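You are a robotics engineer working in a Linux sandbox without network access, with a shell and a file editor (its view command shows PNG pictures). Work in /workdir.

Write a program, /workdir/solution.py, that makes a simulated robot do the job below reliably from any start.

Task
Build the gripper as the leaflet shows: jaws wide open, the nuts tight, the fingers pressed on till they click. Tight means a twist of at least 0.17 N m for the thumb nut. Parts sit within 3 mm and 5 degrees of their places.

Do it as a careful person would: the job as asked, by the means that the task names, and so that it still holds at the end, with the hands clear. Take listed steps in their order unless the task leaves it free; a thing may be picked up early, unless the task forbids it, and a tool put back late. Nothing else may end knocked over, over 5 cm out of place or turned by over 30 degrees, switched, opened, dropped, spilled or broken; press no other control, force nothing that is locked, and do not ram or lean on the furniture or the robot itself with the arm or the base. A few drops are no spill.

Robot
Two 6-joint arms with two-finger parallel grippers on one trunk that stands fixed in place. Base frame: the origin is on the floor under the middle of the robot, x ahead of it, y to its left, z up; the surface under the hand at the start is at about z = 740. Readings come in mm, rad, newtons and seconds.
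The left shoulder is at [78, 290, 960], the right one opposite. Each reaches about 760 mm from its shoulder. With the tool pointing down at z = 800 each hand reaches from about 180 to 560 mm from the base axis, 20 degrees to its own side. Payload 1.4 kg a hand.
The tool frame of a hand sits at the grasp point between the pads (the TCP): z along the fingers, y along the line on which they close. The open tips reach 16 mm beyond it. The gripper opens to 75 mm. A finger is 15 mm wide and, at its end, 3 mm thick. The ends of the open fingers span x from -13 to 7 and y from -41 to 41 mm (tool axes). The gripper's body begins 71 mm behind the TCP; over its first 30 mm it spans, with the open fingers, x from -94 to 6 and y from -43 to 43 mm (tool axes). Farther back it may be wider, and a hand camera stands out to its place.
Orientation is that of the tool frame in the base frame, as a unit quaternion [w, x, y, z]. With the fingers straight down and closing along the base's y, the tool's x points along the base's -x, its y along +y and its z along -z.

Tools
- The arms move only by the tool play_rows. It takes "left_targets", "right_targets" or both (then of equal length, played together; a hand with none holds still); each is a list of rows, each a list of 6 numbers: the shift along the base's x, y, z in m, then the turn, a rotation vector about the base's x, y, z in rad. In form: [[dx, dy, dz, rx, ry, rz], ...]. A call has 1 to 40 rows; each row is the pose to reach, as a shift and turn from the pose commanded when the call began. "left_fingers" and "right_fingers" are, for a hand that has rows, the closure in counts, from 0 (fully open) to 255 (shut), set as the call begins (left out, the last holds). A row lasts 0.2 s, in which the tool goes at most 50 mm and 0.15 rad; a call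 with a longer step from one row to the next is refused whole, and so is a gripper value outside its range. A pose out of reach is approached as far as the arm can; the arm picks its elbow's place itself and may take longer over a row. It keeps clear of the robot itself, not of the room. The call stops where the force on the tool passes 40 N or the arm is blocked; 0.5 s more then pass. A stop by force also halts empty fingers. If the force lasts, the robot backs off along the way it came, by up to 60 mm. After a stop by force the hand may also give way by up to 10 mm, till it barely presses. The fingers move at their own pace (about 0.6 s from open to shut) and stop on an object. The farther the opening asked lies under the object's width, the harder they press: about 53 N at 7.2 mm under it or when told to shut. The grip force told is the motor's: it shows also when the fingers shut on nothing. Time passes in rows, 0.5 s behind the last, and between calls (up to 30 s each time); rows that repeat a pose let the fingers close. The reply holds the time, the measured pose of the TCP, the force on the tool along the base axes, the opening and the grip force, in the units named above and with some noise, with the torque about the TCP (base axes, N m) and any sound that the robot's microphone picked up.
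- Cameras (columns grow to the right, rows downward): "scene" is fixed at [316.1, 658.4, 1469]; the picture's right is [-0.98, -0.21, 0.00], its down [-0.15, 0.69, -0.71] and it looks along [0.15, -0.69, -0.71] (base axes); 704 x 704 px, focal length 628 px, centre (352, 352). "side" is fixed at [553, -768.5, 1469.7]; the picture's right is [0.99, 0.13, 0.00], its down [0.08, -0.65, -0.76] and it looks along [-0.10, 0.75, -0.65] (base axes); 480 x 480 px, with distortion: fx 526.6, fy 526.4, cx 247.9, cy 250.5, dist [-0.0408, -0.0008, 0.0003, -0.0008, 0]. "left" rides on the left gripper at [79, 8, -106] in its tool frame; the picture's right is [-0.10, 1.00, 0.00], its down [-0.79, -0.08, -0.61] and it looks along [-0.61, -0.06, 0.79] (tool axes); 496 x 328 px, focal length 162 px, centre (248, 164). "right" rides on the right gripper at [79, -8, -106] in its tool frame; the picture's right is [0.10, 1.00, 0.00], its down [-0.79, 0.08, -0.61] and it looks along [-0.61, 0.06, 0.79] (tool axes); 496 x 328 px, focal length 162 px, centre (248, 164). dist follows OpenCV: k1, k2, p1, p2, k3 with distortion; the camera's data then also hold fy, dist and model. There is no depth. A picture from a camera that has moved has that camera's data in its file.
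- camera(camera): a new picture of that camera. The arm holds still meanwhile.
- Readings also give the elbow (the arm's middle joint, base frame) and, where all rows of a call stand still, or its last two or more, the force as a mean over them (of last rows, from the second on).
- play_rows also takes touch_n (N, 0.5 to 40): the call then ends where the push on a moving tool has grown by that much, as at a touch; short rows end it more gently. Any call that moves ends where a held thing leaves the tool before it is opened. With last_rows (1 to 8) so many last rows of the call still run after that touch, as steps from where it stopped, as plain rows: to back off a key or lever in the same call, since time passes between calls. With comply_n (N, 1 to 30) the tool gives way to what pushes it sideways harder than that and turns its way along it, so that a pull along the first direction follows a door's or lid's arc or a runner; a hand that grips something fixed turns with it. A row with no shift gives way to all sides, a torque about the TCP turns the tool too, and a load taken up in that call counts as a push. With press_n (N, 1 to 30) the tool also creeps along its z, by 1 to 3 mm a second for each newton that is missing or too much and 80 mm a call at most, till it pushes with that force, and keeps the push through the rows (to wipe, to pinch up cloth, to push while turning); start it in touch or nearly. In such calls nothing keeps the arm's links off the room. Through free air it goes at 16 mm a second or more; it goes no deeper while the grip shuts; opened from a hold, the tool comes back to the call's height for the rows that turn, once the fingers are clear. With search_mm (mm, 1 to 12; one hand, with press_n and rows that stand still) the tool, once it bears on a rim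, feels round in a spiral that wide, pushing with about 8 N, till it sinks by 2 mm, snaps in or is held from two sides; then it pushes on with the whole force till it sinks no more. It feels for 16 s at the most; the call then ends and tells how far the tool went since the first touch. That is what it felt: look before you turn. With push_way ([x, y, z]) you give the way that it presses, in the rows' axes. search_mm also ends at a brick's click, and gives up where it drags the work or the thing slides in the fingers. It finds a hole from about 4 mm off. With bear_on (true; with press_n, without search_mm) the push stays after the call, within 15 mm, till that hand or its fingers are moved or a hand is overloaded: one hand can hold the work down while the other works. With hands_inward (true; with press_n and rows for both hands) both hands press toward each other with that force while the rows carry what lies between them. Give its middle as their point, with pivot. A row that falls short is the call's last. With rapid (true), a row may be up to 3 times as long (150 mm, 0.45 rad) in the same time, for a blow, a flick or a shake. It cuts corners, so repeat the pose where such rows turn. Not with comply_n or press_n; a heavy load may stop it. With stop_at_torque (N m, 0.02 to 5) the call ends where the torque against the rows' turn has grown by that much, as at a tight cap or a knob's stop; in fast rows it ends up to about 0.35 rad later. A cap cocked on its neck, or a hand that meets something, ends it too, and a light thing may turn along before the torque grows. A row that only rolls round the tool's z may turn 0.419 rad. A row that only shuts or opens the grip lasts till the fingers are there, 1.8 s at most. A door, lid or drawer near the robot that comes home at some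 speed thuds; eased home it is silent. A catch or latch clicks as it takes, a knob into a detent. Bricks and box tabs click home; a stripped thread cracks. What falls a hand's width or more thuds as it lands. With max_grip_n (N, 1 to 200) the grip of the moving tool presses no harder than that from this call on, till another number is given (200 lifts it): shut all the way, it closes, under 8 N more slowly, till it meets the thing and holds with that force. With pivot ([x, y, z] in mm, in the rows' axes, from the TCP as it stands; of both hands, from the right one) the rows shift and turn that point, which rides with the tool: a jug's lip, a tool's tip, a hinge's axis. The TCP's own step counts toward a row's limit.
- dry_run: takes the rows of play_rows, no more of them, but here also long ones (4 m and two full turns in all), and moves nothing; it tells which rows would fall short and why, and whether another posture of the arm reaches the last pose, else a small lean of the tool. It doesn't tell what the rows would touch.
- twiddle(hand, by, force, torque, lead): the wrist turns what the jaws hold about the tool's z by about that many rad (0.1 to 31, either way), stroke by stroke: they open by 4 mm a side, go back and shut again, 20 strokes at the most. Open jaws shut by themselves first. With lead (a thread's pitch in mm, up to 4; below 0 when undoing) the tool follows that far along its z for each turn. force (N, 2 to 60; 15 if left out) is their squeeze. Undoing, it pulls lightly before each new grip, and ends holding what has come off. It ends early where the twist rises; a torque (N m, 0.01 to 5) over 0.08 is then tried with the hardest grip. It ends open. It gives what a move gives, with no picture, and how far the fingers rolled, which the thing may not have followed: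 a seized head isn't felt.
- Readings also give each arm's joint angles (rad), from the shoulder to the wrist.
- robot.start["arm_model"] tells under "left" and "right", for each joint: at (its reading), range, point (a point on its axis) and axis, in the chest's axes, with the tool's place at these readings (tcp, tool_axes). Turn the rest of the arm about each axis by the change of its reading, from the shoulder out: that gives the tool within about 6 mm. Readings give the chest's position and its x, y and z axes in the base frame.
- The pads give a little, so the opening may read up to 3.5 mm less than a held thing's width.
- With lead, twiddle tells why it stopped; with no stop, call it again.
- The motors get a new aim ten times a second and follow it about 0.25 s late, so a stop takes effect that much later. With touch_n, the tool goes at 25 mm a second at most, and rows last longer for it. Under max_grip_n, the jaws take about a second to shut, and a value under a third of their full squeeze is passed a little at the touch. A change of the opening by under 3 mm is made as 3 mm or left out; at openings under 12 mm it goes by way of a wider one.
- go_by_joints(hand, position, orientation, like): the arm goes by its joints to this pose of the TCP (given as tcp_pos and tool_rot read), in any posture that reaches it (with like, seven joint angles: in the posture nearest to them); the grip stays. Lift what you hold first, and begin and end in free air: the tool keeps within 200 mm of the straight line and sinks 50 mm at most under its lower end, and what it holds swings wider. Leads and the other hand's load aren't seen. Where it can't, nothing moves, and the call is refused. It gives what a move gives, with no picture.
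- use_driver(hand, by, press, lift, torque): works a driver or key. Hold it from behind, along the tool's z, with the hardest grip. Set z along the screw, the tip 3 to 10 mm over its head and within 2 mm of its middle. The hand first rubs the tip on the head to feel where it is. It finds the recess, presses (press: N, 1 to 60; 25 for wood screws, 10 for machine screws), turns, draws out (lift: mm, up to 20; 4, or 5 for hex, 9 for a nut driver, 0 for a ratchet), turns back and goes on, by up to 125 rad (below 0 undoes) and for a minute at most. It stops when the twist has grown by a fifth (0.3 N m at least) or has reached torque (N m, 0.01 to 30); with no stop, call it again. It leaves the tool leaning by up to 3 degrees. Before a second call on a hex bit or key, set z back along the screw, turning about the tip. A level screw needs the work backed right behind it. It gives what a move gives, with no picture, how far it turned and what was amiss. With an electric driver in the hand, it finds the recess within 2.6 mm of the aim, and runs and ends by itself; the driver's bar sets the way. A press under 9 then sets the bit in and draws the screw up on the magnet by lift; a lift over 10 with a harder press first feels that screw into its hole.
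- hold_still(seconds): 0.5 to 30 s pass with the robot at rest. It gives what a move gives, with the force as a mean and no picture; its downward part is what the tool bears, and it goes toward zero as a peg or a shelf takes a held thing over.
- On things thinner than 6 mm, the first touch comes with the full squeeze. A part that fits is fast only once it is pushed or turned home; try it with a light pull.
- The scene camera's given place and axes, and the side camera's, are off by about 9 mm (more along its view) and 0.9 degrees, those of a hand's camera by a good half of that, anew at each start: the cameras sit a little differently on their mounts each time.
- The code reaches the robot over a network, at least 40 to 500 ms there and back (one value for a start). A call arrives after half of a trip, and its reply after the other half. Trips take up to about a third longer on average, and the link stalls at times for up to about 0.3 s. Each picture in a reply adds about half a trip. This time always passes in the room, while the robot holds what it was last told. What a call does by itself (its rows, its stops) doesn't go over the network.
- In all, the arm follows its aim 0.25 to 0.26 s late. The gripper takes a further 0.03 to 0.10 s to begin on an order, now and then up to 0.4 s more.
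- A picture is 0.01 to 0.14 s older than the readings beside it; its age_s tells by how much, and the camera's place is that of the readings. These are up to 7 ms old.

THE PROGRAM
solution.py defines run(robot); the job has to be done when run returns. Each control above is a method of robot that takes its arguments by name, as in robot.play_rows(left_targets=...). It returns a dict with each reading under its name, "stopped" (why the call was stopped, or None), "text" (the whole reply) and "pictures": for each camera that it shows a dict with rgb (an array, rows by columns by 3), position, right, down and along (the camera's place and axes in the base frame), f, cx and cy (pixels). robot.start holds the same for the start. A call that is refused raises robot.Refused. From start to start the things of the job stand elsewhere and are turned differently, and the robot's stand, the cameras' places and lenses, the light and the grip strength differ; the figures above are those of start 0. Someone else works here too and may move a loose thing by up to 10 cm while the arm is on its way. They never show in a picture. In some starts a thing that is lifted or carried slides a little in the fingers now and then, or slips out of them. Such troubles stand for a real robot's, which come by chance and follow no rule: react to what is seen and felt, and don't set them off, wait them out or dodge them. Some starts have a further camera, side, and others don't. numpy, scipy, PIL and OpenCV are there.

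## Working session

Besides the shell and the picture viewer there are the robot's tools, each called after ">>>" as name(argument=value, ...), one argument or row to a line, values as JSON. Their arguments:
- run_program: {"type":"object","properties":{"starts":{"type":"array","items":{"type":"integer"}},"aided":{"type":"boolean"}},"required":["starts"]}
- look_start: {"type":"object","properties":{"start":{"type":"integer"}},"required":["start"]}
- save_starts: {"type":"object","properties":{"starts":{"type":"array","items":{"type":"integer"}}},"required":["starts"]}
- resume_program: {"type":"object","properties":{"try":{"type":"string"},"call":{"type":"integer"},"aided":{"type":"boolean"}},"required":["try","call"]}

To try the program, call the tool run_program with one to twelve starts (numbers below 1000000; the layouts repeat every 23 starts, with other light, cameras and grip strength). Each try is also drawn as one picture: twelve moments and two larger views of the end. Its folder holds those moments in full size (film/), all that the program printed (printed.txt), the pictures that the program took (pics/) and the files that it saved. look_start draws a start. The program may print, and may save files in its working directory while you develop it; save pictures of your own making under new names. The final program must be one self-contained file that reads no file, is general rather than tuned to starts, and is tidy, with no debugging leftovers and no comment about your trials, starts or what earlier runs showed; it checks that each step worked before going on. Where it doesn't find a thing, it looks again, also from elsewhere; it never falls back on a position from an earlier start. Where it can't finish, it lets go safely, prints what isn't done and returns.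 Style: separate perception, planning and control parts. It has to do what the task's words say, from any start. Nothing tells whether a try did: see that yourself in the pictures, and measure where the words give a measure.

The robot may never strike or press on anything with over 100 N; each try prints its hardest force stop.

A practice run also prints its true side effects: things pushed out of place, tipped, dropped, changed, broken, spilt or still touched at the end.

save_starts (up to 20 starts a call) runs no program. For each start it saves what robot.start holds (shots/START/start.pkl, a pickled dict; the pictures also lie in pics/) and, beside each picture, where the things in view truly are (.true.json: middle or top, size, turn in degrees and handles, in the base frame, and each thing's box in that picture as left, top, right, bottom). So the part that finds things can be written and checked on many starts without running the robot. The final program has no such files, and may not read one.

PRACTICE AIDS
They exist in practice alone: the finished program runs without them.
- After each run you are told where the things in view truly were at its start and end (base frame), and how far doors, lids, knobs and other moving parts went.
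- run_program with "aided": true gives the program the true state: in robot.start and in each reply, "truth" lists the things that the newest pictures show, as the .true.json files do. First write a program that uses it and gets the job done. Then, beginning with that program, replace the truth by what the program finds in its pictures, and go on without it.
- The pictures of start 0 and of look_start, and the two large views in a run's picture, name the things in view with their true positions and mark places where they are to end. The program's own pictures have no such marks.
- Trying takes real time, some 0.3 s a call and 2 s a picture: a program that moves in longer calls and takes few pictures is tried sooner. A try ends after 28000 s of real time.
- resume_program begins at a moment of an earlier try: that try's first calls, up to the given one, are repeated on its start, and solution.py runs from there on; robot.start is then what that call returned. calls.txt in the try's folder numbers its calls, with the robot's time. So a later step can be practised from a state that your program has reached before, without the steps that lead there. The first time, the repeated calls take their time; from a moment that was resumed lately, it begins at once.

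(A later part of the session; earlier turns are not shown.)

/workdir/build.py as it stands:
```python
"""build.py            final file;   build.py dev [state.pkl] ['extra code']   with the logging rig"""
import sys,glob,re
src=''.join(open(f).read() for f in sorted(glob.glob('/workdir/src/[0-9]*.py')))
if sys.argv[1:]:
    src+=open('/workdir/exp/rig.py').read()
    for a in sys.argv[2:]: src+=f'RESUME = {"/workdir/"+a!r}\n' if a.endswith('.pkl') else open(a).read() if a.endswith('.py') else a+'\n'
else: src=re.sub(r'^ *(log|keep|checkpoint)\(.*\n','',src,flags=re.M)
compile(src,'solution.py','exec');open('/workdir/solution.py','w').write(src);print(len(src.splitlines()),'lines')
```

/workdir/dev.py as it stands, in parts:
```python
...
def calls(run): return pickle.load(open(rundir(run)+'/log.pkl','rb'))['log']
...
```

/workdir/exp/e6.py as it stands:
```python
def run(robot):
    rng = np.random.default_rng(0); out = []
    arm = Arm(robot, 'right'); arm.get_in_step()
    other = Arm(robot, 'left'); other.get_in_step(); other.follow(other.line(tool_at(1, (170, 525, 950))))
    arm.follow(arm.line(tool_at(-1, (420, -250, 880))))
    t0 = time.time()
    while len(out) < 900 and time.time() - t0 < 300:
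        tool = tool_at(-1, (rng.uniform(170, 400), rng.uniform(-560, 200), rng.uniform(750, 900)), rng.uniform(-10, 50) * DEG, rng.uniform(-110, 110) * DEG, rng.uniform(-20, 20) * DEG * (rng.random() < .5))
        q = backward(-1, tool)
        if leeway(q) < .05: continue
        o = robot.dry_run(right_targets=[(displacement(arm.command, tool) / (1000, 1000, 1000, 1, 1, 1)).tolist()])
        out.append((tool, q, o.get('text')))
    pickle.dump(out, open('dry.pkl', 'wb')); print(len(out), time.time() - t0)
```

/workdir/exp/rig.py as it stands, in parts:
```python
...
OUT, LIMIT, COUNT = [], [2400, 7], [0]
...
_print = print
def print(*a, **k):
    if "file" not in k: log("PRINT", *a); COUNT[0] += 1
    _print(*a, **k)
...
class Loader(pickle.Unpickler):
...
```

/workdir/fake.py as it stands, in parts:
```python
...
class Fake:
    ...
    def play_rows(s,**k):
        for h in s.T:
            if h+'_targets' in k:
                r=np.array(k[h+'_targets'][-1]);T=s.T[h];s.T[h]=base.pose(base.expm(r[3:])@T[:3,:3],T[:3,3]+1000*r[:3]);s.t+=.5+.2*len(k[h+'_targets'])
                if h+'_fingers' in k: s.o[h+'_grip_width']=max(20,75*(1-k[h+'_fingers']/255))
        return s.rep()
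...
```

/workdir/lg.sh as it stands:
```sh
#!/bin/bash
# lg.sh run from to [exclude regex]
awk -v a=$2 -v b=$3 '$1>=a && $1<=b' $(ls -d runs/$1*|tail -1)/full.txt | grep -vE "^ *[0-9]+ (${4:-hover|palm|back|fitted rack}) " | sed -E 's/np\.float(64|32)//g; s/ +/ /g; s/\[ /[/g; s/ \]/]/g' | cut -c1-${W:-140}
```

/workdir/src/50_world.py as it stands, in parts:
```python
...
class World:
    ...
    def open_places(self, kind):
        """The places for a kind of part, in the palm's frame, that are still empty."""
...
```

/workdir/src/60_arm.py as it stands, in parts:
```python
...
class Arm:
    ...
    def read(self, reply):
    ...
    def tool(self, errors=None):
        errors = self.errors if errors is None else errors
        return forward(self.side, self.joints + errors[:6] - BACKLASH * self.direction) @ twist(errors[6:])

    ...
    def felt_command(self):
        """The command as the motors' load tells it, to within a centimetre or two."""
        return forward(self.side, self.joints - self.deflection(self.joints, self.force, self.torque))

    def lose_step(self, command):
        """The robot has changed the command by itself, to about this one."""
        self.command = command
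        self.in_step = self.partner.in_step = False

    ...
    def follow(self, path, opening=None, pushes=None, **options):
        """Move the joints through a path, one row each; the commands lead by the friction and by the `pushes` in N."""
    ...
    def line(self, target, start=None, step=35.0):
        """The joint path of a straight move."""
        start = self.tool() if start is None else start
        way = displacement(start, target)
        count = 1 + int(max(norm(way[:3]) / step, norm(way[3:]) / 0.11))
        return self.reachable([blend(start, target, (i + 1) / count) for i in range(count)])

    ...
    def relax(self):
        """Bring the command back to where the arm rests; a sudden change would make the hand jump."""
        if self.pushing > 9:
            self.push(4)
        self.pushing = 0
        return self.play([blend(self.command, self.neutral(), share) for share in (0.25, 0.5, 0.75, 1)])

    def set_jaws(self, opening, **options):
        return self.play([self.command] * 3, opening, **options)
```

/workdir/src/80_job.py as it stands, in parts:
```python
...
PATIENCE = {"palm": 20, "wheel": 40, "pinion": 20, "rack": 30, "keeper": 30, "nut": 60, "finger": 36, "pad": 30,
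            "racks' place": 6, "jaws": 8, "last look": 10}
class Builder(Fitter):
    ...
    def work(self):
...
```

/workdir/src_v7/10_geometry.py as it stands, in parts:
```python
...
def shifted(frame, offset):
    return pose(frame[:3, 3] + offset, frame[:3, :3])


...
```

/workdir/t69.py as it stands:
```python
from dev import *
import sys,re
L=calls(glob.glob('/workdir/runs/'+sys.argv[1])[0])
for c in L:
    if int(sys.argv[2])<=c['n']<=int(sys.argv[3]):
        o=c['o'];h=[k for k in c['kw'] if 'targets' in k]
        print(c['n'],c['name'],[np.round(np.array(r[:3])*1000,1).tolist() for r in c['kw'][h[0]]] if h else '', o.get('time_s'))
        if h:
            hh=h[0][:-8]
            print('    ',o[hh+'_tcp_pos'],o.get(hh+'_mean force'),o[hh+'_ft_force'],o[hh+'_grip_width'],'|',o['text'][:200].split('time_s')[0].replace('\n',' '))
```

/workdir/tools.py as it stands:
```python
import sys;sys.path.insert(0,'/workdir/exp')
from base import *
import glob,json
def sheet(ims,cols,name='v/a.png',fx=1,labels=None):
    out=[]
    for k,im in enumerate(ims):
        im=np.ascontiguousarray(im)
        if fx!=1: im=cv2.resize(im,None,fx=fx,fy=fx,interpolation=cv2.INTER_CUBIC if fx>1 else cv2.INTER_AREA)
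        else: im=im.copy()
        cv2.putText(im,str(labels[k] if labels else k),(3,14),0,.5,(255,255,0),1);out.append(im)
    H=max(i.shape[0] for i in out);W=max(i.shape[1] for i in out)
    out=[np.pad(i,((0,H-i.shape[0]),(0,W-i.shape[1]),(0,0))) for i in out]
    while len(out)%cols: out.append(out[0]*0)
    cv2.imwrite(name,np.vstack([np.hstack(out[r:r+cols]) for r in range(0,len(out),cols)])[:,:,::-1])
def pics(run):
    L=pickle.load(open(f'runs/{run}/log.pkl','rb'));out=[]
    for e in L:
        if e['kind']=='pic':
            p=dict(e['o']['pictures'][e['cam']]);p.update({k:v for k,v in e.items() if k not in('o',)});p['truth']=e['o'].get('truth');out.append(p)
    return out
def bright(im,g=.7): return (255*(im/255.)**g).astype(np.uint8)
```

```bash
cd /workdir && grep STOP runs/026_start107/full.txt; python3 - <<'E'
from dev import *
L=calls('026_start107')
for c in L:
    if c['o'].get('stopped'): print(c['n'],c['o']['stopped'],c['o']['text'][:400])
E
python3 t69.py 025_start107 785 786 | tail -1; python3 - <<'E'
from dev import *
L=calls('025_start107')
for c in L:
    if c['n'] in(785,786): print(c['n'],{k:v for k,v in c['kw'].items() if 'targets' not in k},np.array(c['kw']['right_targets'])[-1],c['o']['text'][:700].replace('\n',' | '))
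E
```

```text
 130 STOP 65 play_rows stopped in row 4 (right hand): the arm was blocked (hand on something outside); the commanded pose is now the 
65 stopped in row 4 (right hand): the arm was blocked (hand on something outside); the commanded pose is now the measured one time_s: 130.1
left_tcp_pos: [171.0, 520.6, 954.6]
left_tool_rot: [0.006, -0.513, 0.858, -0.006]
left_ft_force: [-0.1, -0.4, -0.1]
left_mean force: [1.02, 1.12, -0.29]
left_ft_torque: [-0.01, 0.02, 0.02]
left_grip_width: 75.1
left_finger_force: 0.1
left_joint angles: [-1.11, 0.073, 0.0, 1.85, 1.215, 1.553, -0.031]
left_elbow: [78.2, 335.0, 1223.1]
right_tcp_pos: [327.7, 32.8, 755.3]
right_tool_rot:
     [335.9, 66.9, 882.0] [0.76, 0.24, -1.02] [1.7, 1.9, -0.8] 23.2 | 
785 {} [-0.006 -0.008 -0.015 -0.017  0.016 -0.001] time_s: 1962.2 | left_tcp_pos: [171.0, 524.6, 953.7] | left_tool_rot: [0.011, -0.51, 0.86, -0.003] | left_ft_force: [0.1, 0.2, 0.0] | left_mean force: [-0.19, 0.28, 0.0] | left_ft_torque: [0.0, -0.03, 0.01] | left_grip_width: 75.1 | left_finger_force: 0.1 | left_joint angles: [-1.114, 0.077, 0.0, 1.848, 1.201, 1.555, -0.044] | left_elbow: [78.0, 336.2, 1223.1] | right_tcp_pos: [314.1, 39.5, 818.8] | right_tool_rot: [0.017, -0.521, 0.853, 0.004] | right_ft_force: [-2.3, -1.5, 33.0] | right_mean force: [-1.52, -0.28, 33.64] | right_ft_torque: [0.08, -0.48, 0.0] | right_grip_width: 23.2 | right_finger_force: 56.7 | right_joint angles: [0.946, 0.848, 0.0, 1.26, 0.998, 1.576, -0.15] | right_elbow: [188.0, -123.0, 1135.0] | right join
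786 {} [ 0.023  0.03   0.079  0.107 -0.11   0.01 ] time_s: 1965.8 | left_tcp_pos: [171.0, 524.6, 953.7] | left_tool_rot: [0.011, -0.51, 0.86, -0.003] | left_ft_force: [0.1, 0.7, -0.2] | left_mean force: [0.01, -0.44, -0.04] | left_ft_torque: [0.05, 0.03, -0.02] | left_grip_width: 75.1 | left_finger_force: 0.2 | left_joint angles: [-1.114, 0.077, 0.0, 1.848, 1.201, 1.555, -0.044] | left_elbow: [78.0, 336.2, 1223.1] | right_tcp_pos: [335.9, 66.9, 882.0] | right_tool_rot: [0.077, -0.52, 0.85, 0.021] | right_ft_force: [1.7, 1.9, -0.8] | right_mean force: [0.76, 0.24, -1.02] | right_ft_torque: [0.05, -0.02, -0.01] | right_grip_width: 23.2 | right_finger_force: 56.9 | right_joint angles: [0.948, 0.817, 0.0, 1.052, 1.114, 1.592, -0.152] | right_elbow: [184.1, -127.0, 1140.9] | right jo
```

```bash
cd /workdir && cat > exp/x_drop.py <<'E'

_whole = final_run
def _exp(robot):
    if robot.start["time_s"] < 100: return _whole(robot)
    LIMIT[:] = 9000, 30
    b = Loader(open("/workdir/runs/025_start107/states/767.pkl", "rb")).load()
    b.looked_over, b.patience = False, dict(PATIENCE)
    arm = b.arms[1]
    for i in range(2):
        o = robot.play_rows(right_targets=[[0] * 6] * 2)
        _print("hold", o["right_tcp_pos"], o["right_ft_force"], o["stopped"])
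    for a in b.arms: a.read(o); a.lose_step(a.felt_command())
    arm.pushing = max(0, arm.force[2]); arm.relax()
    arm.follow(arm.line(shifted(arm.tool(), (25, 35, 100)), step=20))
    arm.set_jaws(40)
    pad = [p for p in b.world.loose if p.kind == "pad"][0]
    b.world.loose.remove(pad); pad.pose, pad.fast = b.world.open_places("pad")[0], True
    b.world.fitted.append(pad)
    b.work()
final_run = _exp
E
python3 build.py dev exp/x_drop.py 'LIMIT[:]=4000,16' && python3 undef.py; cp -r src src_v8
```

```text
2655 lines
undefined set()
attrs {'ORIGIN', 'SIZE'}
unused {'persistent_load', '_', '__getattr__', 'persistent_id', '__len__'}
```

>>> resume_program(
  try="025_start107",
  call=785,
)

```text
start 107: the program ran to its end; ended at 2413 s after 145 calls; force stops 0; side effects: none; picture: runs/027_start107/film.png
truly, at the start (base frame, mm): gripper palm middle [518.0, -98.0, 760.0], turned -92.0 degrees; pinion middle [411.0, 27.0, 746.0], turned -39.0 degrees; toothed rack middle [511.0, 206.0, 757.0], turned -97.0 degrees; finger pad middle [578.0, 81.0, 753.0], turned 104.0 degrees; keeper strip middle [544.0, -368.0, 752.0], turned -71.0 degrees; toothed rack middle [285.0, -58.0, 757.0], turned 89.0 degrees; finger pad middle [634.0, 6.0, 753.0], turned 55.0 degrees; keeper strip middle [602.0, -348.0, 752.0], turned -71.0 degrees; guide wheel middle [643.0, -480.0, 746.0], turned 2.0 degrees; guide wheel middle [473.0, -252.0, 746.0], turned -86.0 degrees; guide wheel middle [386.0, -445.0, 746.0], turned -43.0 degrees; guide wheel middle [497.0, -491.0, 746.0], turned -110.0 degrees; gripper finger middle [654.0, -185.0, 750.0], turned 165.0 degrees; gripper finger middle [346.0, 280.0, 750.0], turned 125.0 degrees; thumb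 nut middle [361.0, -339.0, 747.0], turned -33.0 degrees; thumb nut middle [420.0, -506.0, 747.0], turned -172.0 degrees
truly, at the end (base frame, mm): gripper palm middle [343.0, 95.0, 760.0], turned -121.0 degrees; pinion middle [343.0, 95.0, 758.0], turned -89.0 degrees; toothed rack middle [321.0, 108.0, 770.0], turned -120.0 degrees; finger pad middle [365.0, 135.0, 824.0], turned 59.0 degrees; keeper strip middle [303.0, 119.0, 768.0], turned 60.0 degrees; toothed rack middle [363.0, 81.0, 769.0], turned 59.0 degrees; finger pad middle [350.0, 99.0, 776.0], turned -131.0 degrees; keeper strip middle [382.0, 71.0, 768.0], turned -121.0 degrees; guide wheel middle [397.0, 94.0, 758.0], turned 61.0 degrees; guide wheel middle [369.0, 48.0, 758.0], turned -42.0 degrees; guide wheel middle [289.0, 95.0, 758.0], turned 23.0 degrees; guide wheel middle [316.0, 142.0, 758.0], turned -21.0 degrees; gripper finger middle [355.0, 141.0, 803.0], turned -121.0 degrees; gripper finger middle [329.0, 47.0, 803.0], turned 60.0 degrees; thumb nut middle [289.0, 95.0, 778.0], turned 115.0 degrees; thumb nut middle [396.0, 95.0, 778.0], turned -100.0 degrees
hold [316.8, 43.2, 827.8] [0.5, -0.4, 3.0] None
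hold [316.8, 43.2, 827.8] [-0.2, 0.4, 3.7] None
Trouble with the jaws: the jaws did not get around the finger
Trouble with the jaws: the jaws did not get around the finger
Trouble with the jaws: the pad is not at its place
Trouble with the pad: the pad cannot be reached
Trouble with the pad: the jaws did not shut on the pad as they should
Trouble with the pad: the pad cannot be reached
Trouble with the pad: the pad cannot be reached
Not done: pad, jaws, last look
```

>>> run_program(
  starts=[116,117,118,119,120,121,122,123,124,125,126,130],
)

```text
start 116: the program ran to its end; ended at 1901 s after 822 calls; force stops 0; side effects: none; picture: runs/028_start116/film.png
truly, at the start (base frame, mm): gripper palm middle [328.0, 199.0, 760.0], turned -80.0 degrees; pinion middle [554.0, 101.0, 746.0], turned -174.0 degrees; toothed rack middle [657.0, 385.0, 757.0], turned 74.0 degrees; finger pad middle [510.0, 180.0, 753.0], turned 87.0 degrees; keeper strip middle [582.0, -226.0, 752.0], turned -98.0 degrees; toothed rack middle [608.0, 199.0, 757.0], turned -178.0 degrees; finger pad middle [443.0, 238.0, 753.0], turned -17.0 degrees; keeper strip middle [643.0, -235.0, 752.0], turned -98.0 degrees; guide wheel middle [404.0, -89.0, 746.0], turned 31.0 degrees; guide wheel middle [473.0, -107.0, 746.0], turned -99.0 degrees; guide wheel middle [478.0, -414.0, 746.0], turned 93.0 degrees; guide wheel middle [335.0, -276.0, 746.0], turned 154.0 degrees; gripper finger middle [378.0, -169.0, 750.0], turned 67.0 degrees; gripper finger middle [555.0, -106.0, 750.0], turned -6.0 degrees; thumb nut middle [571.0, 40.0, 747.0], turned 12.0 degrees; thumb nut middle [459.0, 58.0, 747.0], turned 167.0 degrees
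truly, at the end (base frame, mm): gripper palm middle [341.0, 3.0, 760.0], turned -149.0 degrees; pinion middle [341.0, 3.0, 758.0], turned 122.0 degrees; toothed rack middle [346.0, -24.0, 770.0], turned 30.0 degrees; finger pad middle [294.0, -26.0, 824.0], turned 30.0 degrees; keeper strip middle [364.0, -37.0, 768.0], turned 30.0 degrees; toothed rack middle [336.0, 28.0, 770.0], turned -150.0 degrees; finger pad middle [388.0, 31.0, 824.0], turned 30.0 degrees; keeper strip middle [318.0, 42.0, 768.0], turned -150.0 degrees; guide wheel middle [341.0, 57.0, 758.0], turned 43.0 degrees; guide wheel middle [388.0, -24.0, 758.0], turned -95.0 degrees; gripper finger middle [382.0, 41.0, 803.0], turned -150.0 degrees; gripper finger middle [300.0, -36.0, 803.0], turned 30.0 degrees; thumb nut middle [341.0, 56.0, 778.0], turned 82.0 degrees; thumb nut middle [295.0, 29.0, 778.0], turned -141.0 degrees; thumb nut middle [388.0, -24.0, 778.0], turned -81.0 degrees; thumb nut middle [342.0, -51.0, 778.0], turned 11.0 degrees
The gripper is built.

start 117: the program ran to its end; ended at 1973 s after 741 calls; force stops 0; side effects: none; picture: runs/028_start117/film.png
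truly, at the start (base frame, mm): gripper palm middle [531.0, 73.0, 760.0], turned -88.0 degrees; pinion middle [363.0, 137.0, 746.0], turned 63.0 degrees; toothed rack middle [637.0, 361.0, 757.0], turned -130.0 degrees; finger pad middle [434.0, 206.0, 753.0], turned 135.0 degrees; keeper strip middle [614.0, -184.0, 752.0], turned -100.0 degrees; toothed rack middle [298.0, 30.0, 757.0], turned -29.0 degrees; finger pad middle [655.0, 97.0, 753.0], turned 5.0 degrees; keeper strip middle [675.0, -195.0, 752.0], turned -100.0 degrees; guide wheel middle [534.0, -164.0, 746.0], turned 7.0 degrees; guide wheel middle [418.0, 127.0, 746.0], turned 12.0 degrees; guide wheel middle [284.0, -111.0, 746.0], turned -61.0 degrees; guide wheel middle [251.0, -315.0, 746.0], turned 74.0 degrees; gripper finger middle [476.0, 309.0, 750.0], turned 144.0 degrees; gripper finger middle [582.0, 243.0, 750.0], turned 86.0 degrees; thumb nut middle [492.0, 206.0, 747.0], turned 13.0 degrees; thumb nut middle [645.0, 43.0, 747.0], turned 14.0 degrees
truly, at the end (base frame, mm): gripper palm middle [351.0, -8.0, 760.0], turned 178.0 degrees; pinion middle [351.0, -8.0, 758.0], turned 87.0 degrees; toothed rack middle [361.0, 16.0, 770.0], turned 179.0 degrees; finger pad middle [295.0, -6.0, 824.0], turned 178.0 degrees; keeper strip middle [352.0, 38.0, 768.0], turned 178.0 degrees; toothed rack middle [341.0, -32.0, 770.0], turned -2.0 degrees; finger pad middle [406.0, -9.0, 824.0], turned -2.0 degrees; keeper strip middle [349.0, -54.0, 768.0], turned -2.0 degrees; guide wheel middle [376.0, -56.0, 758.0], turned 34.0 degrees; guide wheel middle [379.0, 37.0, 758.0], turned 36.0 degrees; guide wheel middle [325.0, 39.0, 758.0], turned -33.0 degrees; guide wheel middle [322.0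, -54.0, 758.0], turned 99.0 degrees; gripper finger middle [295.0, -19.0, 803.0], turned -2.0 degrees; gripper finger middle [407.0, 3.0, 803.0], turned 178.0 degrees; thumb nut middle [325.0, 39.0, 778.0], turned 53.0 degrees; thumb nut middle [379.0, 37.0, 778.0], turned 35.0 degrees
Trouble with the nut: the nut slipped out
The gripper is built.

start 118: the program ran to its end; ended at 1856 s after 720 calls; force stops 0; side effects: none; picture: runs/028_start118/film.png
truly, at the start (base frame, mm): gripper palm middle [346.0, 68.0, 760.0], turned 115.0 degrees; pinion middle [686.0, -38.0, 746.0], turned 114.0 degrees; toothed rack middle [620.0, 256.0, 757.0], turned 32.0 degrees; finger pad middle [468.0, 259.0, 753.0], turned 78.0 degrees; keeper strip middle [506.0, -174.0, 752.0], turned -102.0 degrees; toothed rack middle [386.0, 435.0, 757.0], turned -172.0 degrees; finger pad middle [579.0, 27.0, 753.0], turned -158.0 degrees; keeper strip middle [566.0, -187.0, 752.0], turned -102.0 degrees; guide wheel middle [364.0, -98.0, 746.0], turned -42.0 degrees; guide wheel middle [483.0, -6.0, 746.0], turned 60.0 degrees; guide wheel middle [672.0, -197.0, 746.0], turned -150.0 degrees; guide wheel middle [537.0, -56.0, 746.0], turned -101.0 degrees; gripper finger middle [539.0, 130.0, 750.0], turned 27.0 degrees; gripper finger middle [681.0, 36.0, 750.0], turned -164.0 degrees; thumb nut middle [628.0, -380.0, 747.0], turned 79.0 degrees; thumb nut middle [255.0, -152.0, 747.0], turned 79.0 degrees
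truly, at the end (base frame, mm): gripper palm middle [347.0, 68.0, 760.0], turned 115.0 degrees; pinion middle [347.0, 69.0, 758.0], turned 84.0 degrees; toothed rack middle [321.0, 67.0, 770.0], turned -65.0 degrees; finger pad middle [324.0, 119.0, 824.0], turned 114.0 degrees; keeper strip middle [304.0, 49.0, 768.0], turned -65.0 degrees; toothed rack middle [373.0, 71.0, 770.0], turned 115.0 degrees; finger pad middle [371.0, 19.0, 824.0], turned -65.0 degrees; keeper strip middle [389.0, 88.0, 768.0], turned -65.0 degrees; guide wheel middle [401.0, 64.0, 758.0], turned 158.0 degrees; guide wheel middle [378.0, 113.0, 758.0], turned 144.0 degrees; guide wheel middle [294.0, 73.0, 758.0], turned -62.0 degrees; gripper finger middle [382.0, 24.0, 803.0], turned 115.0 degrees; gripper finger middle [313.0, 114.0, 803.0], turned -65.0 degrees; thumb nut middle [378.0, 112.0, 778.0], turned 144.0 degrees; thumb nut middle [294.0, 73.0, 778.0], turned 143.0 degrees; thumb nut middle [401.0, 63.0, 778.0], turned -124.0 degrees
Trouble with the wheel: the wheel did not enter
The gripper is built.

start 119: the program ran to its end; ended at 2022 s after 734 calls; force stops 0; side effects: none; picture: runs/028_start119/film.png
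truly, at the start (base frame, mm): gripper palm middle [503.0, 34.0, 760.0], turned 7.0 degrees; pinion middle [408.0, -321.0, 746.0], turned 151.0 degrees; toothed rack middle [496.0, 528.0, 757.0], turned -168.0 degrees; finger pad middle [621.0, 294.0, 753.0], turned 85.0 degrees; keeper strip middle [564.0, -131.0, 752.0], turned -92.0 degrees; toothed rack middle [316.0, 369.0, 757.0], turned 101.0 degrees; finger pad middle [452.0, 226.0, 753.0], turned -16.0 degrees; keeper strip middle [626.0, -133.0, 752.0], turned -92.0 degrees; guide wheel middle [394.0, -78.0, 746.0], turned 3.0 degrees; guide wheel middle [429.0, -131.0, 746.0], turned -64.0 degrees; guide wheel middle [439.0, -180.0, 746.0], turned -13.0 degrees; guide wheel middle [483.0, -176.0, 746.0], turned 95.0 degrees; gripper finger middle [530.0, 264.0, 750.0], turned 5.0 degrees; gripper finger middle [656.0, 118.0, 750.0], turned 25.0 degrees; thumb nut middle [501.0, -260.0, 747.0], turned 50.0 degrees; thumb nut middle [667.0, 206.0, 747.0], turned -127.0 degrees
truly, at the end (base frame, mm): gripper palm middle [379.0, 41.0, 760.0], turned -90.0 degrees; pinion middle [379.0, 40.0, 758.0], turned -118.0 degrees; toothed rack middle [354.0, 49.0, 770.0], turned -89.0 degrees; finger pad middle [379.0, -15.0, 824.0], turned 90.0 degrees; keeper strip middle [332.0, 40.0, 768.0], turned 90.0 degrees; toothed rack middle [403.0, 31.0, 770.0], turned 90.0 degrees; finger pad middle [378.0, 96.0, 824.0], turned -90.0 degrees; keeper strip middle [424.0, 41.0, 768.0], turned -90.0 degrees; guide wheel middle [332.0, 67.0, 758.0], turned 65.0 degrees; guide wheel middle [426.0, 14.0, 758.0], turned 26.0 degrees; guide wheel middle [332.0, 13.0, 758.0], turned 32.0 degrees; guide wheel middle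 [425.0, 68.0, 758.0], turned 157.0 degrees; gripper finger middle [391.0, -15.0, 803.0], turned 90.0 degrees; gripper finger middle [366.0, 96.0, 803.0], turned -89.0 degrees; thumb nut middle [332.0, 67.0, 778.0], turned 179.0 degrees; thumb nut middle [425.0, 68.0, 778.0], turned -68.0 degrees
The gripper is built.

start 120: the program ran to its end; ended at 1870 s after 727 calls; force stops 0; side effects: none; picture: runs/028_start120/film.png
truly, at the start (base frame, mm): gripper palm middle [387.0, -75.0, 760.0], turned -133.0 degrees; pinion middle [540.0, 114.0, 746.0], turned 20.0 degrees; toothed rack middle [330.0, 106.0, 757.0], turned 2.0 degrees; finger pad middle [266.0, 179.0, 753.0], turned 36.0 degrees; keeper strip middle [469.0, -320.0, 752.0], turned -105.0 degrees; toothed rack middle [423.0, 177.0, 757.0], turned -162.0 degrees; finger pad middle [454.0, 235.0, 753.0], turned -70.0 degrees; keeper strip middle [529.0, -336.0, 752.0], turned -105.0 degrees; guide wheel middle [599.0, 25.0, 746.0], turned 102.0 degrees; guide wheel middle [318.0, -351.0, 746.0], turned -163.0 degrees; guide wheel middle [740.0, -298.0, 746.0], turned -103.0 degrees; guide wheel middle [395.0, -411.0, 746.0], turned -89.0 degrees; gripper finger middle [536.0, 198.0, 750.0], turned -130.0 degrees; gripper finger middle [615.0, 178.0, 750.0], turned -127.0 degrees; thumb nut middle [616.0, -145.0, 747.0], turned 86.0 degrees; thumb nut middle [589.0, -489.0, 747.0], turned -23.0 degrees
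truly, at the end (base frame, mm): gripper palm middle [346.0, -8.0, 760.0], turned 178.0 degrees; pinion middle [346.0, -8.0, 758.0], turned -32.0 degrees; toothed rack middle [336.0, -31.0, 770.0], turned -1.0 degrees; finger pad middle [290.0, -6.0, 824.0], turned -1.0 degrees; keeper strip middle [345.0, -54.0, 768.0], turned 178.0 degrees; toothed rack middle [356.0, 16.0, 770.0], turned 179.0 degrees; finger pad middle [401.0, -9.0, 824.0], turned 179.0 degrees; keeper strip middle [347.0, 38.0, 768.0], turned 178.0 degrees; guide wheel middle [374.0, 39.0, 758.0], turned 99.0 degrees; guide wheel middle [317.0, -53.0, 758.0], turned -117.0 degrees; guide wheel middle [371.0, -55.0, 758.0], turned 4.0 degrees; guide wheel middle [320.0, 40.0, 758.0], turned -56.0 degrees; gripper finger middle [290.0, -18.0, 803.0], turned -1.0 degrees; gripper finger middle [402.0, 3.0, 803.0], turned 179.0 degrees; thumb nut middle [371.0, -55.0, 778.0], turned -173.0 degrees; thumb nut middle [320.0, 40.0, 778.0], turned 119.0 degrees
The gripper is built.

start 121: the program ran to its end; ended at 1358 s after 441 calls; force stops 0; side effects: none; picture: runs/028_start121/film.png
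truly, at the start (base frame, mm): gripper palm middle [515.0, -50.0, 760.0], turned -90.0 degrees; pinion middle [615.0, 16.0, 746.0], turned -168.0 degrees; toothed rack middle [384.0, 93.0, 757.0], turned -86.0 degrees; finger pad middle [673.0, 26.0, 753.0], turned 126.0 degrees; keeper strip middle [534.0, -291.0, 752.0], turned -97.0 degrees; toothed rack middle [578.0, 179.0, 757.0], turned 144.0 degrees; finger pad middle [415.0, 266.0, 753.0], turned -7.0 degrees; keeper strip middle [596.0, -298.0, 752.0], turned -97.0 degrees; guide wheel middle [386.0, -281.0, 746.0], turned 40.0 degrees; guide wheel middle [421.0, -32.0, 746.0], turned -145.0 degrees; guide wheel middle [468.0, -247.0, 746.0], turned -164.0 degrees; guide wheel middle [293.0, -356.0, 746.0], turned -41.0 degrees; gripper finger middle [553.0, -184.0, 750.0], turned -47.0 degrees; gripper finger middle [578.0, 280.0, 750.0], turned -151.0 degrees; thumb nut middle [294.0, -62.0, 747.0], turned 0.0 degrees; thumb nut middle [378.0, -180.0, 747.0], turned 39.0 degrees
truly, at the end (base frame, mm): gripper palm middle [350.0, 46.0, 760.0], turned -119.0 degrees; pinion middle [350.0, 46.0, 758.0], turned -179.0 degrees; toothed rack middle [333.0, 65.0, 769.0], turned -119.0 degrees; finger pad middle [673.0, 26.0, 753.0], turned 126.0 degrees; keeper strip middle [309.0, 67.0, 768.0], turned -119.0 degrees; toothed rack middle [366.0, 26.0, 769.0], turned 61.0 degrees; finger pad middle [415.0, 266.0, 753.0], turned -7.0 degrees; keeper strip middle [648.0, -313.0, 743.0], turned -98.0 degrees; guide wheel middle [377.0, -1.0, 758.0], turned 76.0 degrees; guide wheel middle [403.0, 47.0, 758.0], turned -130.0 degrees; guide wheel middle [322.0, 92.0, 758.0], turned -61.0 degrees; guide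 wheel middle [296.0, 44.0, 758.0], turned 37.0 degrees; gripper finger middle [553.0, -184.0, 750.0], turned -47.0 degrees; gripper finger middle [578.0, 280.0, 750.0], turned -151.0 degrees; thumb nut middle [294.0, -62.0, 747.0], turned 0.0 degrees; thumb nut middle [378.0, -180.0, 747.0], turned 39.0 degrees
Trouble with the wheel: the jaws did not shut on the wheel as they should
Trouble with the keeper: the jaws did not shut on the keeper as they should
Trouble with the keeper: the keeper cannot be reached
Trouble with the keeper: the keeper cannot be reached
Trouble with the keeper: the keeper cannot be reached
Trouble with the keeper: the keeper cannot be reached
Not done: keeper, nut, finger, pad, last look

start 122: the program ran to its end; ended at 1818 s after 745 calls; force stops 0; side effects: none; picture: runs/028_start122/film.png
truly, at the start (base frame, mm): gripper palm middle [507.0, -119.0, 760.0], turned -89.0 degrees; pinion middle [597.0, -456.0, 746.0], turned 20.0 degrees; toothed rack middle [512.0, 141.0, 757.0], turned 100.0 degrees; finger pad middle [566.0, 55.0, 753.0], turned -15.0 degrees; keeper strip middle [516.0, -318.0, 752.0], turned -85.0 degrees; toothed rack middle [300.0, 176.0, 757.0], turned 162.0 degrees; finger pad middle [462.0, 196.0, 753.0], turned -74.0 degrees; keeper strip middle [578.0, -313.0, 752.0], turned -85.0 degrees; guide wheel middle [619.0, -79.0, 746.0], turned -78.0 degrees; guide wheel middle [540.0, -455.0, 746.0], turned -174.0 degrees; guide wheel middle [433.0, -424.0, 746.0], turned 59.0 degrees; guide wheel middle [443.0, -506.0, 746.0], turned -98.0 degrees; gripper finger middle [645.0, 258.0, 750.0], turned 132.0 degrees; gripper finger middle [624.0, -192.0, 750.0], turned -83.0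 degrees; thumb nut middle [360.0, -48.0, 747.0], turned 25.0 degrees; thumb nut middle [350.0, -224.0, 747.0], turned -94.0 degrees
truly, at the end (base frame, mm): gripper palm middle [352.0, 60.0, 760.0], turned 14.0 degrees; pinion middle [352.0, 60.0, 758.0], turned 104.0 degrees; toothed rack middle [349.0, 34.0, 770.0], turned 14.0 degrees; finger pad middle [406.0, 73.0, 824.0], turned 15.0 degrees; keeper strip middle [363.0, 16.0, 768.0], turned 14.0 degrees; toothed rack middle [355.0, 86.0, 770.0], turned -166.0 degrees; finger pad middle [299.0, 47.0, 824.0], turned -166.0 degrees; keeper strip middle [340.0, 105.0, 768.0], turned 14.0 degrees; guide wheel middle [367.0, 112.0, 758.0], turned -54.0 degrees; guide wheel middle [315.0, 99.0, 758.0], turned -131.0 degrees; guide wheel middle [336.0, 8.0, 758.0], turned 117.0 degrees; guide wheel middle [389.0, 21.0, 758.0], turned -54.0 degrees; gripper finger middle [403.0, 85.0, 803.0], turned -166.0 degrees; gripper finger middle [301.0, 35.0, 803.0], turned 14.0 degrees; thumb nut middle [367.0, 112.0, 778.0], turned 107.0 degrees; thumb nut middle [389.0, 21.0, 778.0], turned 3.0 degrees
Trouble with the finger: the finger slipped out
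The gripper is built.

start 123: the program ran to its end; ended at 1945 s after 760 calls; force stops 0; side effects: none; picture: runs/028_start123/film.png
truly, at the start (base frame, mm): gripper palm middle [530.0, -5.0, 760.0], turned -83.0 degrees; pinion middle [349.0, -88.0, 746.0], turned -144.0 degrees; toothed rack middle [331.0, 152.0, 757.0], turned 175.0 degrees; finger pad middle [590.0, 194.0, 753.0], turned -17.0 degrees; keeper strip middle [533.0, -244.0, 752.0], turned -98.0 degrees; toothed rack middle [490.0, 215.0, 757.0], turned 47.0 degrees; finger pad middle [671.0, 10.0, 753.0], turned 109.0 degrees; keeper strip middle [594.0, -253.0, 752.0], turned -98.0 degrees; guide wheel middle [675.0, -46.0, 746.0], turned 166.0 degrees; guide wheel middle [340.0, 51.0, 746.0], turned 139.0 degrees; guide wheel middle [539.0, -148.0, 746.0], turned 58.0 degrees; guide wheel middle [564.0, -492.0, 746.0], turned 0.0 degrees; gripper finger middle [538.0, 355.0, 750.0], turned 144.0 degrees; gripper finger middle [659.0, 81.0, 750.0], turned -44.0 degrees; thumb nut middle [429.0, -21.0, 747.0], turned -10.0 degrees; thumb nut middle [677.0, -190.0, 747.0], turned -114.0 degrees
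truly, at the end (base frame, mm): gripper palm middle [332.0, -3.0, 760.0], turned -91.0 degrees; pinion middle [332.0, -3.0, 758.0], turned -91.0 degrees; toothed rack middle [357.0, -12.0, 770.0], turned 90.0 degrees; finger pad middle [333.0, 53.0, 824.0], turned -90.0 degrees; keeper strip middle [286.0, -3.0, 768.0], turned -91.0 degrees; toothed rack middle [308.0, 7.0, 770.0], turned -91.0 degrees; finger pad middle [333.0, -57.0, 824.0], turned 90.0 degrees; keeper strip middle [378.0, -3.0, 768.0], turned 89.0 degrees; guide wheel middle [379.0, -30.0, 758.0], turned 123.0 degrees; guide wheel middle [285.0, -30.0, 758.0], turned 154.0 degrees; guide wheel middle [286.0, 24.0, 758.0], turned 162.0 degrees; guide wheel middle [379.0, 24.0, 758.0], turned 90.0 degrees; gripper finger middle [321.0, 53.0, 803.0], turned -90.0 degrees; gripper finger middle [345.0, -58.0, 803.0], turned 90.0 degrees; thumb nut middle [286.0, 24.0, 778.0], turned 86.0 degrees; thumb nut middle [379.0, 24.0, 778.0], turned -64.0 degrees
The gripper is built.

start 124: the program ran to its end; ended at 1980 s after 749 calls; force stops 0; side effects: none; picture: runs/028_start124/film.png
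truly, at the start (base frame, mm): gripper palm middle [620.0, 15.0, 760.0], turned 179.0 degrees; pinion middle [436.0, -58.0, 746.0], turned 106.0 degrees; toothed rack middle [334.0, 125.0, 757.0], turned 117.0 degrees; finger pad middle [557.0, 213.0, 753.0], turned -140.0 degrees; keeper strip middle [530.0, -202.0, 752.0], turned -91.0 degrees; toothed rack middle [255.0, 258.0, 757.0], turned -175.0 degrees; finger pad middle [675.0, 164.0, 753.0], turned -94.0 degrees; keeper strip middle [592.0, -203.0, 752.0], turned -91.0 degrees; guide wheel middle [466.0, -390.0, 746.0], turned 112.0 degrees; guide wheel middle [590.0, -109.0, 746.0], turned -47.0 degrees; guide wheel middle [278.0, -250.0, 746.0], turned -104.0 degrees; guide wheel middle [455.0, -233.0, 746.0], turned 71.0 degrees; gripper finger middle [362.0, -13.0, 750.0], turned 150.0 degrees; gripper finger middle [442.0, 268.0, 750.0], turned -110.0 degrees; thumb nut middle [629.0, 194.0, 747.0], turned 157.0 degrees; thumb nut middle [783.0, -262.0, 747.0], turned -8.0 degrees
truly, at the end (base frame, mm): gripper palm middle [339.0, -50.0, 760.0], turned 91.0 degrees; pinion middle [340.0, -50.0, 758.0], turned 60.0 degrees; toothed rack middle [364.0, -59.0, 770.0], turned 92.0 degrees; finger pad middle [338.0, 6.0, 824.0], turned 92.0 degrees; keeper strip middle [293.0, -51.0, 768.0], turned -89.0 degrees; toothed rack middle [315.0, -41.0, 770.0], turned -88.0 degrees; finger pad middle [341.0, -106.0, 824.0], turned -88.0 degrees; keeper strip middle [386.0, -49.0, 768.0], turned 91.0 degrees; guide wheel middle [292.0, -24.0, 758.0], turned -141.0 degrees; guide wheel middle [387.0, -76.0, 758.0], turned 13.0 degrees; guide wheel middle [293.0, -78.0, 758.0], turned -81.0 degrees;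 guide wheel middle [386.0, -22.0, 758.0], turned 132.0 degrees; gripper finger middle [354.0, -105.0, 803.0], turned 92.0 degrees; gripper finger middle [326.0, 5.0, 803.0], turned -88.0 degrees; thumb nut middle [292.0, -24.0, 778.0], turned -167.0 degrees; thumb nut middle [385.0, -22.0, 778.0], turned 73.0 degrees
Trouble with the finger: the finger has slid in the jaws
The gripper is built.

start 125: the program ran to its end; ended at 1817 s after 699 calls; force stops 0; side effects: none; picture: runs/028_start125/film.png
truly, at the start (base frame, mm): gripper palm middle [523.0, 113.0, 760.0], turned -93.0 degrees; pinion middle [326.0, 154.0, 746.0], turned -134.0 degrees; toothed rack middle [663.0, 133.0, 757.0], turned 167.0 degrees; finger pad middle [496.0, 439.0, 753.0], turned -47.0 degrees; keeper strip middle [474.0, -137.0, 752.0], turned -67.0 degrees; toothed rack middle [361.0, 325.0, 757.0], turned -166.0 degrees; finger pad middle [585.0, 363.0, 753.0], turned 19.0 degrees; keeper strip middle [531.0, -112.0, 752.0], turned -67.0 degrees; guide wheel middle [422.0, 190.0, 746.0], turned 123.0 degrees; guide wheel middle [480.0, -293.0, 746.0], turned -116.0 degrees; guide wheel middle [444.0, -243.0, 746.0], turned 41.0 degrees; guide wheel middle [436.0, -344.0, 746.0], turned -16.0 degrees; gripper finger middle [635.0, -41.0, 750.0], turned -110.0 degrees; gripper finger middle [505.0, 305.0, 750.0], turned 125.0 degrees; thumb nut middle [372.0, -221.0, 747.0], turned -112.0 degrees; thumb nut middle [307.0, 19.0, 747.0], turned 57.0 degrees
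truly, at the end (base frame, mm): gripper palm middle [351.0, 1.0, 760.0], turned -105.0 degrees; pinion middle [351.0, 1.0, 758.0], turned 164.0 degrees; toothed rack middle [330.0, 17.0, 770.0], turned -104.0 degrees; finger pad middle [364.0, 55.0, 824.0], turned -105.0 degrees; keeper strip middle [306.0, 14.0, 768.0], turned -105.0 degrees; toothed rack middle [372.0, -14.0, 770.0], turned 75.0 degrees; finger pad middle [337.0, -52.0, 824.0], turned -105.0 degrees; keeper strip middle [396.0, -11.0, 768.0], turned -106.0 degrees; guide wheel middle [313.0, 39.0, 758.0], turned 66.0 degrees; guide wheel middle [403.0, 15.0, 758.0], turned -39.0 degrees; guide wheel middle [389.0, -37.0, 758.0], turned 85.0 degrees; guide wheel middle [299.0, -13.0, 758.0], turned 45.0 degrees; gripper finger middle [348.0, -55.0, 803.0], turned 75.0 degrees; gripper finger middle [353.0, 58.0, 803.0], turned -104.0 degrees; thumb nut middle [313.0, 39.0, 778.0], turned 4.0 degrees; thumb nut middle [299.0, -13.0, 778.0], turned 127.0 degrees
The gripper is built.

start 126: the program ran to its end; ended at 2354 s after 845 calls; force stops 1, the hardest at 40 N; side effects: none; picture: runs/028_start126/film.png
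truly, at the start (base frame, mm): gripper palm middle [386.0, 45.0, 760.0], turned 58.0 degrees; pinion middle [571.0, -346.0, 746.0], turned -159.0 degrees; toothed rack middle [543.0, 167.0, 757.0], turned 98.0 degrees; finger pad middle [521.0, -17.0, 753.0], turned -51.0 degrees; keeper strip middle [544.0, -151.0, 752.0], turned -109.0 degrees; toothed rack middle [400.0, 357.0, 757.0], turned -91.0 degrees; finger pad middle [586.0, 320.0, 753.0], turned 152.0 degrees; keeper strip middle [603.0, -171.0, 752.0], turned -109.0 degrees; guide wheel middle [444.0, -282.0, 746.0], turned 89.0 degrees; guide wheel middle [479.0, -192.0, 746.0], turned -64.0 degrees; guide wheel middle [341.0, -236.0, 746.0], turned -119.0 degrees; guide wheel middle [341.0, -106.0, 746.0], turned -92.0 degrees; gripper finger middle [644.0, 123.0, 750.0], turned -22.0 degrees; gripper finger middle [429.0, 234.0, 750.0], turned 5.0 degrees; thumb nut middle [430.0, -128.0, 747.0], turned -28.0 degrees; thumb nut middle [656.0, -27.0, 747.0], turned -24.0 degrees
truly, at the end (base frame, mm): gripper palm middle [346.0, 1.0, 760.0], turned -31.0 degrees; pinion middle [346.0, 1.0, 758.0], turned -122.0 degrees; toothed rack middle [325.0, -15.0, 770.0], turned -31.0 degrees; finger pad middle [393.0, -28.0, 824.0], turned -31.0 degrees; keeper strip middle [369.0, 41.0, 768.0], turned 149.0 degrees; toothed rack middle [366.0, 17.0, 770.0], turned 149.0 degrees; finger pad middle [298.0, 29.0, 824.0], turned 149.0 degrees; keeper strip middle [322.0, -39.0, 768.0], turned -31.0 degrees; guide wheel middle [393.0, 28.0, 758.0], turned 72.0 degrees; guide wheel middle [345.0, -53.0, 758.0], turned -110.0 degrees; guide wheel middle [299.0, -25.0, 758.0], turned -134.0 degrees; guide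 wheel middle [346.0, 55.0, 758.0], turned -95.0 degrees; gripper finger middle [292.0, 19.0, 803.0], turned -31.0 degrees; gripper finger middle [399.0, -17.0, 803.0], turned 149.0 degrees; thumb nut middle [393.0, 27.0, 778.0], turned -25.0 degrees; thumb nut middle [299.0, -25.0, 778.0], turned 28.0 degrees
Trouble with the keeper: the keeper did not enter
Trouble with the keeper: the keeper slipped out
Trouble with the nut: the nut slipped out
Trouble with the nut: the jaws did not shut on the nut as they should
The gripper is built.

start 130: the program ran to its end; ended at 1840 s after 757 calls; force stops 0; side effects: none; picture: runs/028_start130/film.png
truly, at the start (base frame, mm): gripper palm middle [518.0, -98.0, 760.0], turned -92.0 degrees; pinion middle [411.0, 27.0, 746.0], turned -39.0 degrees; toothed rack middle [511.0, 206.0, 757.0], turned -97.0 degrees; finger pad middle [578.0, 81.0, 753.0], turned 104.0 degrees; keeper strip middle [544.0, -368.0, 752.0], turned -71.0 degrees; toothed rack middle [285.0, -58.0, 757.0], turned 89.0 degrees; finger pad middle [634.0, 6.0, 753.0], turned 55.0 degrees; keeper strip middle [602.0, -348.0, 752.0], turned -71.0 degrees; guide wheel middle [643.0, -480.0, 746.0], turned 2.0 degrees; guide wheel middle [473.0, -252.0, 746.0], turned -86.0 degrees; guide wheel middle [386.0, -445.0, 746.0], turned -43.0 degrees; guide wheel middle [497.0, -491.0, 746.0], turned -110.0 degrees; gripper finger middle [654.0, -185.0, 750.0], turned 165.0 degrees; gripper finger middle [346.0, 280.0, 750.0], turned 125.0 degrees; thumb nut middle [361.0, -339.0, 747.0], turned -33.0 degrees; thumb nut middle [420.0, -506.0, 747.0], turned -172.0 degrees
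truly, at the end (base frame, mm): gripper palm middle [335.0, 133.0, 760.0], turned 15.0 degrees; pinion middle [335.0, 133.0, 758.0], turned -12.0 degrees; toothed rack middle [333.0, 107.0, 770.0], turned 15.0 degrees; finger pad middle [283.0, 118.0, 824.0], turned 15.0 degrees; keeper strip middle [347.0, 88.0, 768.0], turned 15.0 degrees; toothed rack middle [337.0, 159.0, 770.0], turned -165.0 degrees; finger pad middle [387.0, 147.0, 824.0], turned 15.0 degrees; keeper strip middle [323.0, 177.0, 768.0], turned -165.0 degrees; guide wheel middle [349.0, 185.0, 758.0], turned 67.0 degrees; guide wheel middle [374.0, 95.0, 758.0], turned -53.0 degrees; guide wheel middle [322.0, 81.0, 758.0], turned 19.0 degrees; guide wheel middle [297.0, 171.0, 758.0], turned -52.0 degrees; gripper finger middle [384.0, 158.0, 803.0], turned -165.0 degrees; gripper finger middle [286.0, 107.0, 803.0], turned 15.0 degrees; thumb nut middle [321.0, 81.0, 778.0], turned 114.0 degrees; thumb nut middle [297.0, 171.0, 778.0], turned -99.0 degrees
Trouble with the finger: a pose was out of reach
Trouble with the finger: the finger slipped out
The gripper is built.
```

```bash
cd /workdir; grep -n "== keeper\|PRINT" runs/028_start121/full.txt | cut -c1-150; W=170 ./lg.sh 028_start121 640 900 "hover|palm|back|fitted rack|rack" | head -70
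```

```text
143: 259 PRINT Trouble with the wheel: the jaws did not shut on the wheel as they should
412: 739 == keeper right 0.92 tilt [0, 0] 31 [ 518.6 -288.8  749. ] [305.   63.  764.7]
442: 788 == keeper right 1.37 tilt [0, 0] 31 [ 582.6 -313.2  749. ] [384.9  16.3 764.7]
451: 808 PRINT Trouble with the keeper: the jaws did not shut on the keeper as they should
599:1224 PRINT Trouble with the keeper: the keeper cannot be reached
614:1262 PRINT Trouble with the keeper: the keeper cannot be reached
629:1302 PRINT Trouble with the keeper: the keeper cannot be reached
644:1337 PRINT Trouble with the keeper: the keeper cannot be reached
646:1358 PRINT Not done: keeper, nut, finger, pad, last look
 643 missed nut [598.3 4. 747.] 0.0 102 0.0
 643 pic 70 part
 643 part rack 0.99 210 0.86 [-1.5 8.1 -2.6 0.2 0.4 0.4]
 647 landed [-0.56 -0.24 -0.37] [0.56 -0.25 0.37] [0.2 0.6 1.3]
 648 closed 9.4 9.6
 656 load 0.93 61 0.95 [0.21 0.23 -0.35 -0.16 0.66 0.05]
 656 pic 71 both
 656 fitted pinion 0.78 112 0.48 0.92 [0.02 0.01 -0.01 -0. 0. 0.2]
 660 peck [0.6 -0. 3.2 0.1 0.1 -0.2] [-1.4 -0.8 1.2] [-0.58 0.35 0.]
 662 lowered 6 [-1.1 0.7 -0.3 0. 0.4 -0.1] [-1.5 -0.3 9.7]
 668 pic 72 verify
 668 -- checkpoint 254 ['rack'] cpu 112
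 668 == rack left 2.47 tilt [25, 25] 9.6 [581.2 171. 740.] [440. 350. 740.]
 675 missed nut [598.3 4. 747.] 0.0 101 0.0
 675 found pad 1 [670.2 14.7 750.] 1
 675 pic 73 part
 675 REPLAN
 675 -- checkpoint 256 ['rack'] cpu 114
 679 found rack 0 [589.9 160.1 757.4] 0
 679 pic 74 look
 679 inventory {'wheel': 0, 'pinion': 0, 'rack': 1, 'keeper': 2, 'nut': 4, 'finger': 2, 'pad': 2} 0
 679 -- checkpoint 258 ['rack'] cpu 115
 679 == rack left 2.64 tilt [10, 10] 24 [589.9 160.1 740.] [440. 350. 740.]
 685 pic 75 part
 685 part rack 0.99 242 0.96 [-12.7 9.6 -3.1 0.1 0.3 0.]
 689 landed [0.64 -0.6 0.21] [-1.1 -0.1 0.4] [-0.9 0.1 6.4]
 691 closed 22.6 24
 697 load 0.97 193 0.82 [0.1 0.2 1. 0.1 0.4 1.]
 697 pic 76 load
 700 put [-2.2 -1.4 -3.1 -0.1 0.6 0.3] [-0.1 -1.7 6.8]
 704 -- checkpoint 269 ['rack'] cpu 117
 704 == rack left 0.13 tilt [0, 0] 9.6 [437.8 348.6 740.] [361.6 21. 752.]
 708 pic 77 part
 708 part rack 0.92 248 0.93 [1. 1.1 -1.9 0.1 0. 0.]
 712 landed [2.2 0.1 1.5] [-2.2 0.1 -1.5] [0.3 -0.6 1.1]
 715 landed [0.27 -0.17 0.07] [-0.27 -0.17 -0.07] [0.1 -0.5 1.2]
 717 closed 9.4 9.6
 724 load 0.91 239 0.89 [0.11 -0.08 0.01 0.08 0.62 0.29]
 724 pic 78 both
 729 peck [-0.6 -0.2 2.9 0.1 0.1 -0.1] [-0.3 0.5 1.6] [-0.52 -0.24 0.]
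 730 lowered 6 [-1. -0.8 0.3 -0.2 0.2 -0.] [0. -0.6 10.]
 731 push out 9.1
 739 pic 79 verify
 739 -- checkpoint 286 ['keeper'] cpu 121
 739 == keeper right 0.92 tilt [0, 0] 31 [518.6 -288.8 749.] [305. 63. 764.7]
 754 missed nut [590.5 -104.3 747.] 0.16 76 0.23
 754 pic 80 part
 754 part keeper 0.85 161 0.6 [3. -16.1 -1.1 -0. 0. 0.5]
 759 landed [1.7 0.9 2.] [-1.1 -1.5 -2.] [0.5 -0.4 1.9]
 762 landed [0.1 0.09 -0.87] [-0.11 -0.09 0.87] [-0.7 0.2 0.9]
 763 closed 29.8 31
 770 load 0.78 116 0.54 [0. -0.1 1.7 -0. 1.2 0.2]
 770 pic 81 both
 773 peck [1.8 0.9 16.2 -0.1 -0.1 -0.1] [-0.3 0.6 6.8] [0.14 0.49 0.]
 773 load 0.8 115 0.66 [-0.09 -0.03 -0.06 0. 0.1 0.08]
 773 pic 82 both
 773 seen [1.9 0.4 16.7 -0.3 0.1 -0.1]
 777 peck [0.8 0.7 16.2 -0. -0.4 0.] [-1. 0.5 5.9] [0.44 0.79 0.]
 777 load 0.8 115 0.63 [0.08 0. 0.04 0.01 -0.09 0.02]
 777 pic 83 both
 777 seen [0.2 1. 16.7 -0. -0.5 -0.1]
 781 peck [-0.5 -0.1 6.5 -0.1 -0.1 -0.] [-0.2 0.9 0.] [0.16 0.72 0.]
 782 lowered 6 [-0.4 -1.1 0.6 0. -0. -0.1] [1.5 2.7 10.5]
 788 pic 84 verify
 788 fitted keeper 0.92 158 0.97 0.97 [-0.1 -0.3 0.6 0.1 1. -0.3]
 788 -- checkpoint 306 ['keeper'] cpu 125
 788 == keeper right 1.37 tilt [0, 0] 31 [582.6 -313.2 749.] [384.9 16.3 764.7]
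 797 pic 85 part
 797 part keeper 0.92 199 0.69 [5.7 0.7 0.7 0.5 -0.1 -0.5]
 800 landed [-1.1 -0.4 -5.5] [-0.6 -1. 5.5] [1.6 -0.6 1.4]
```

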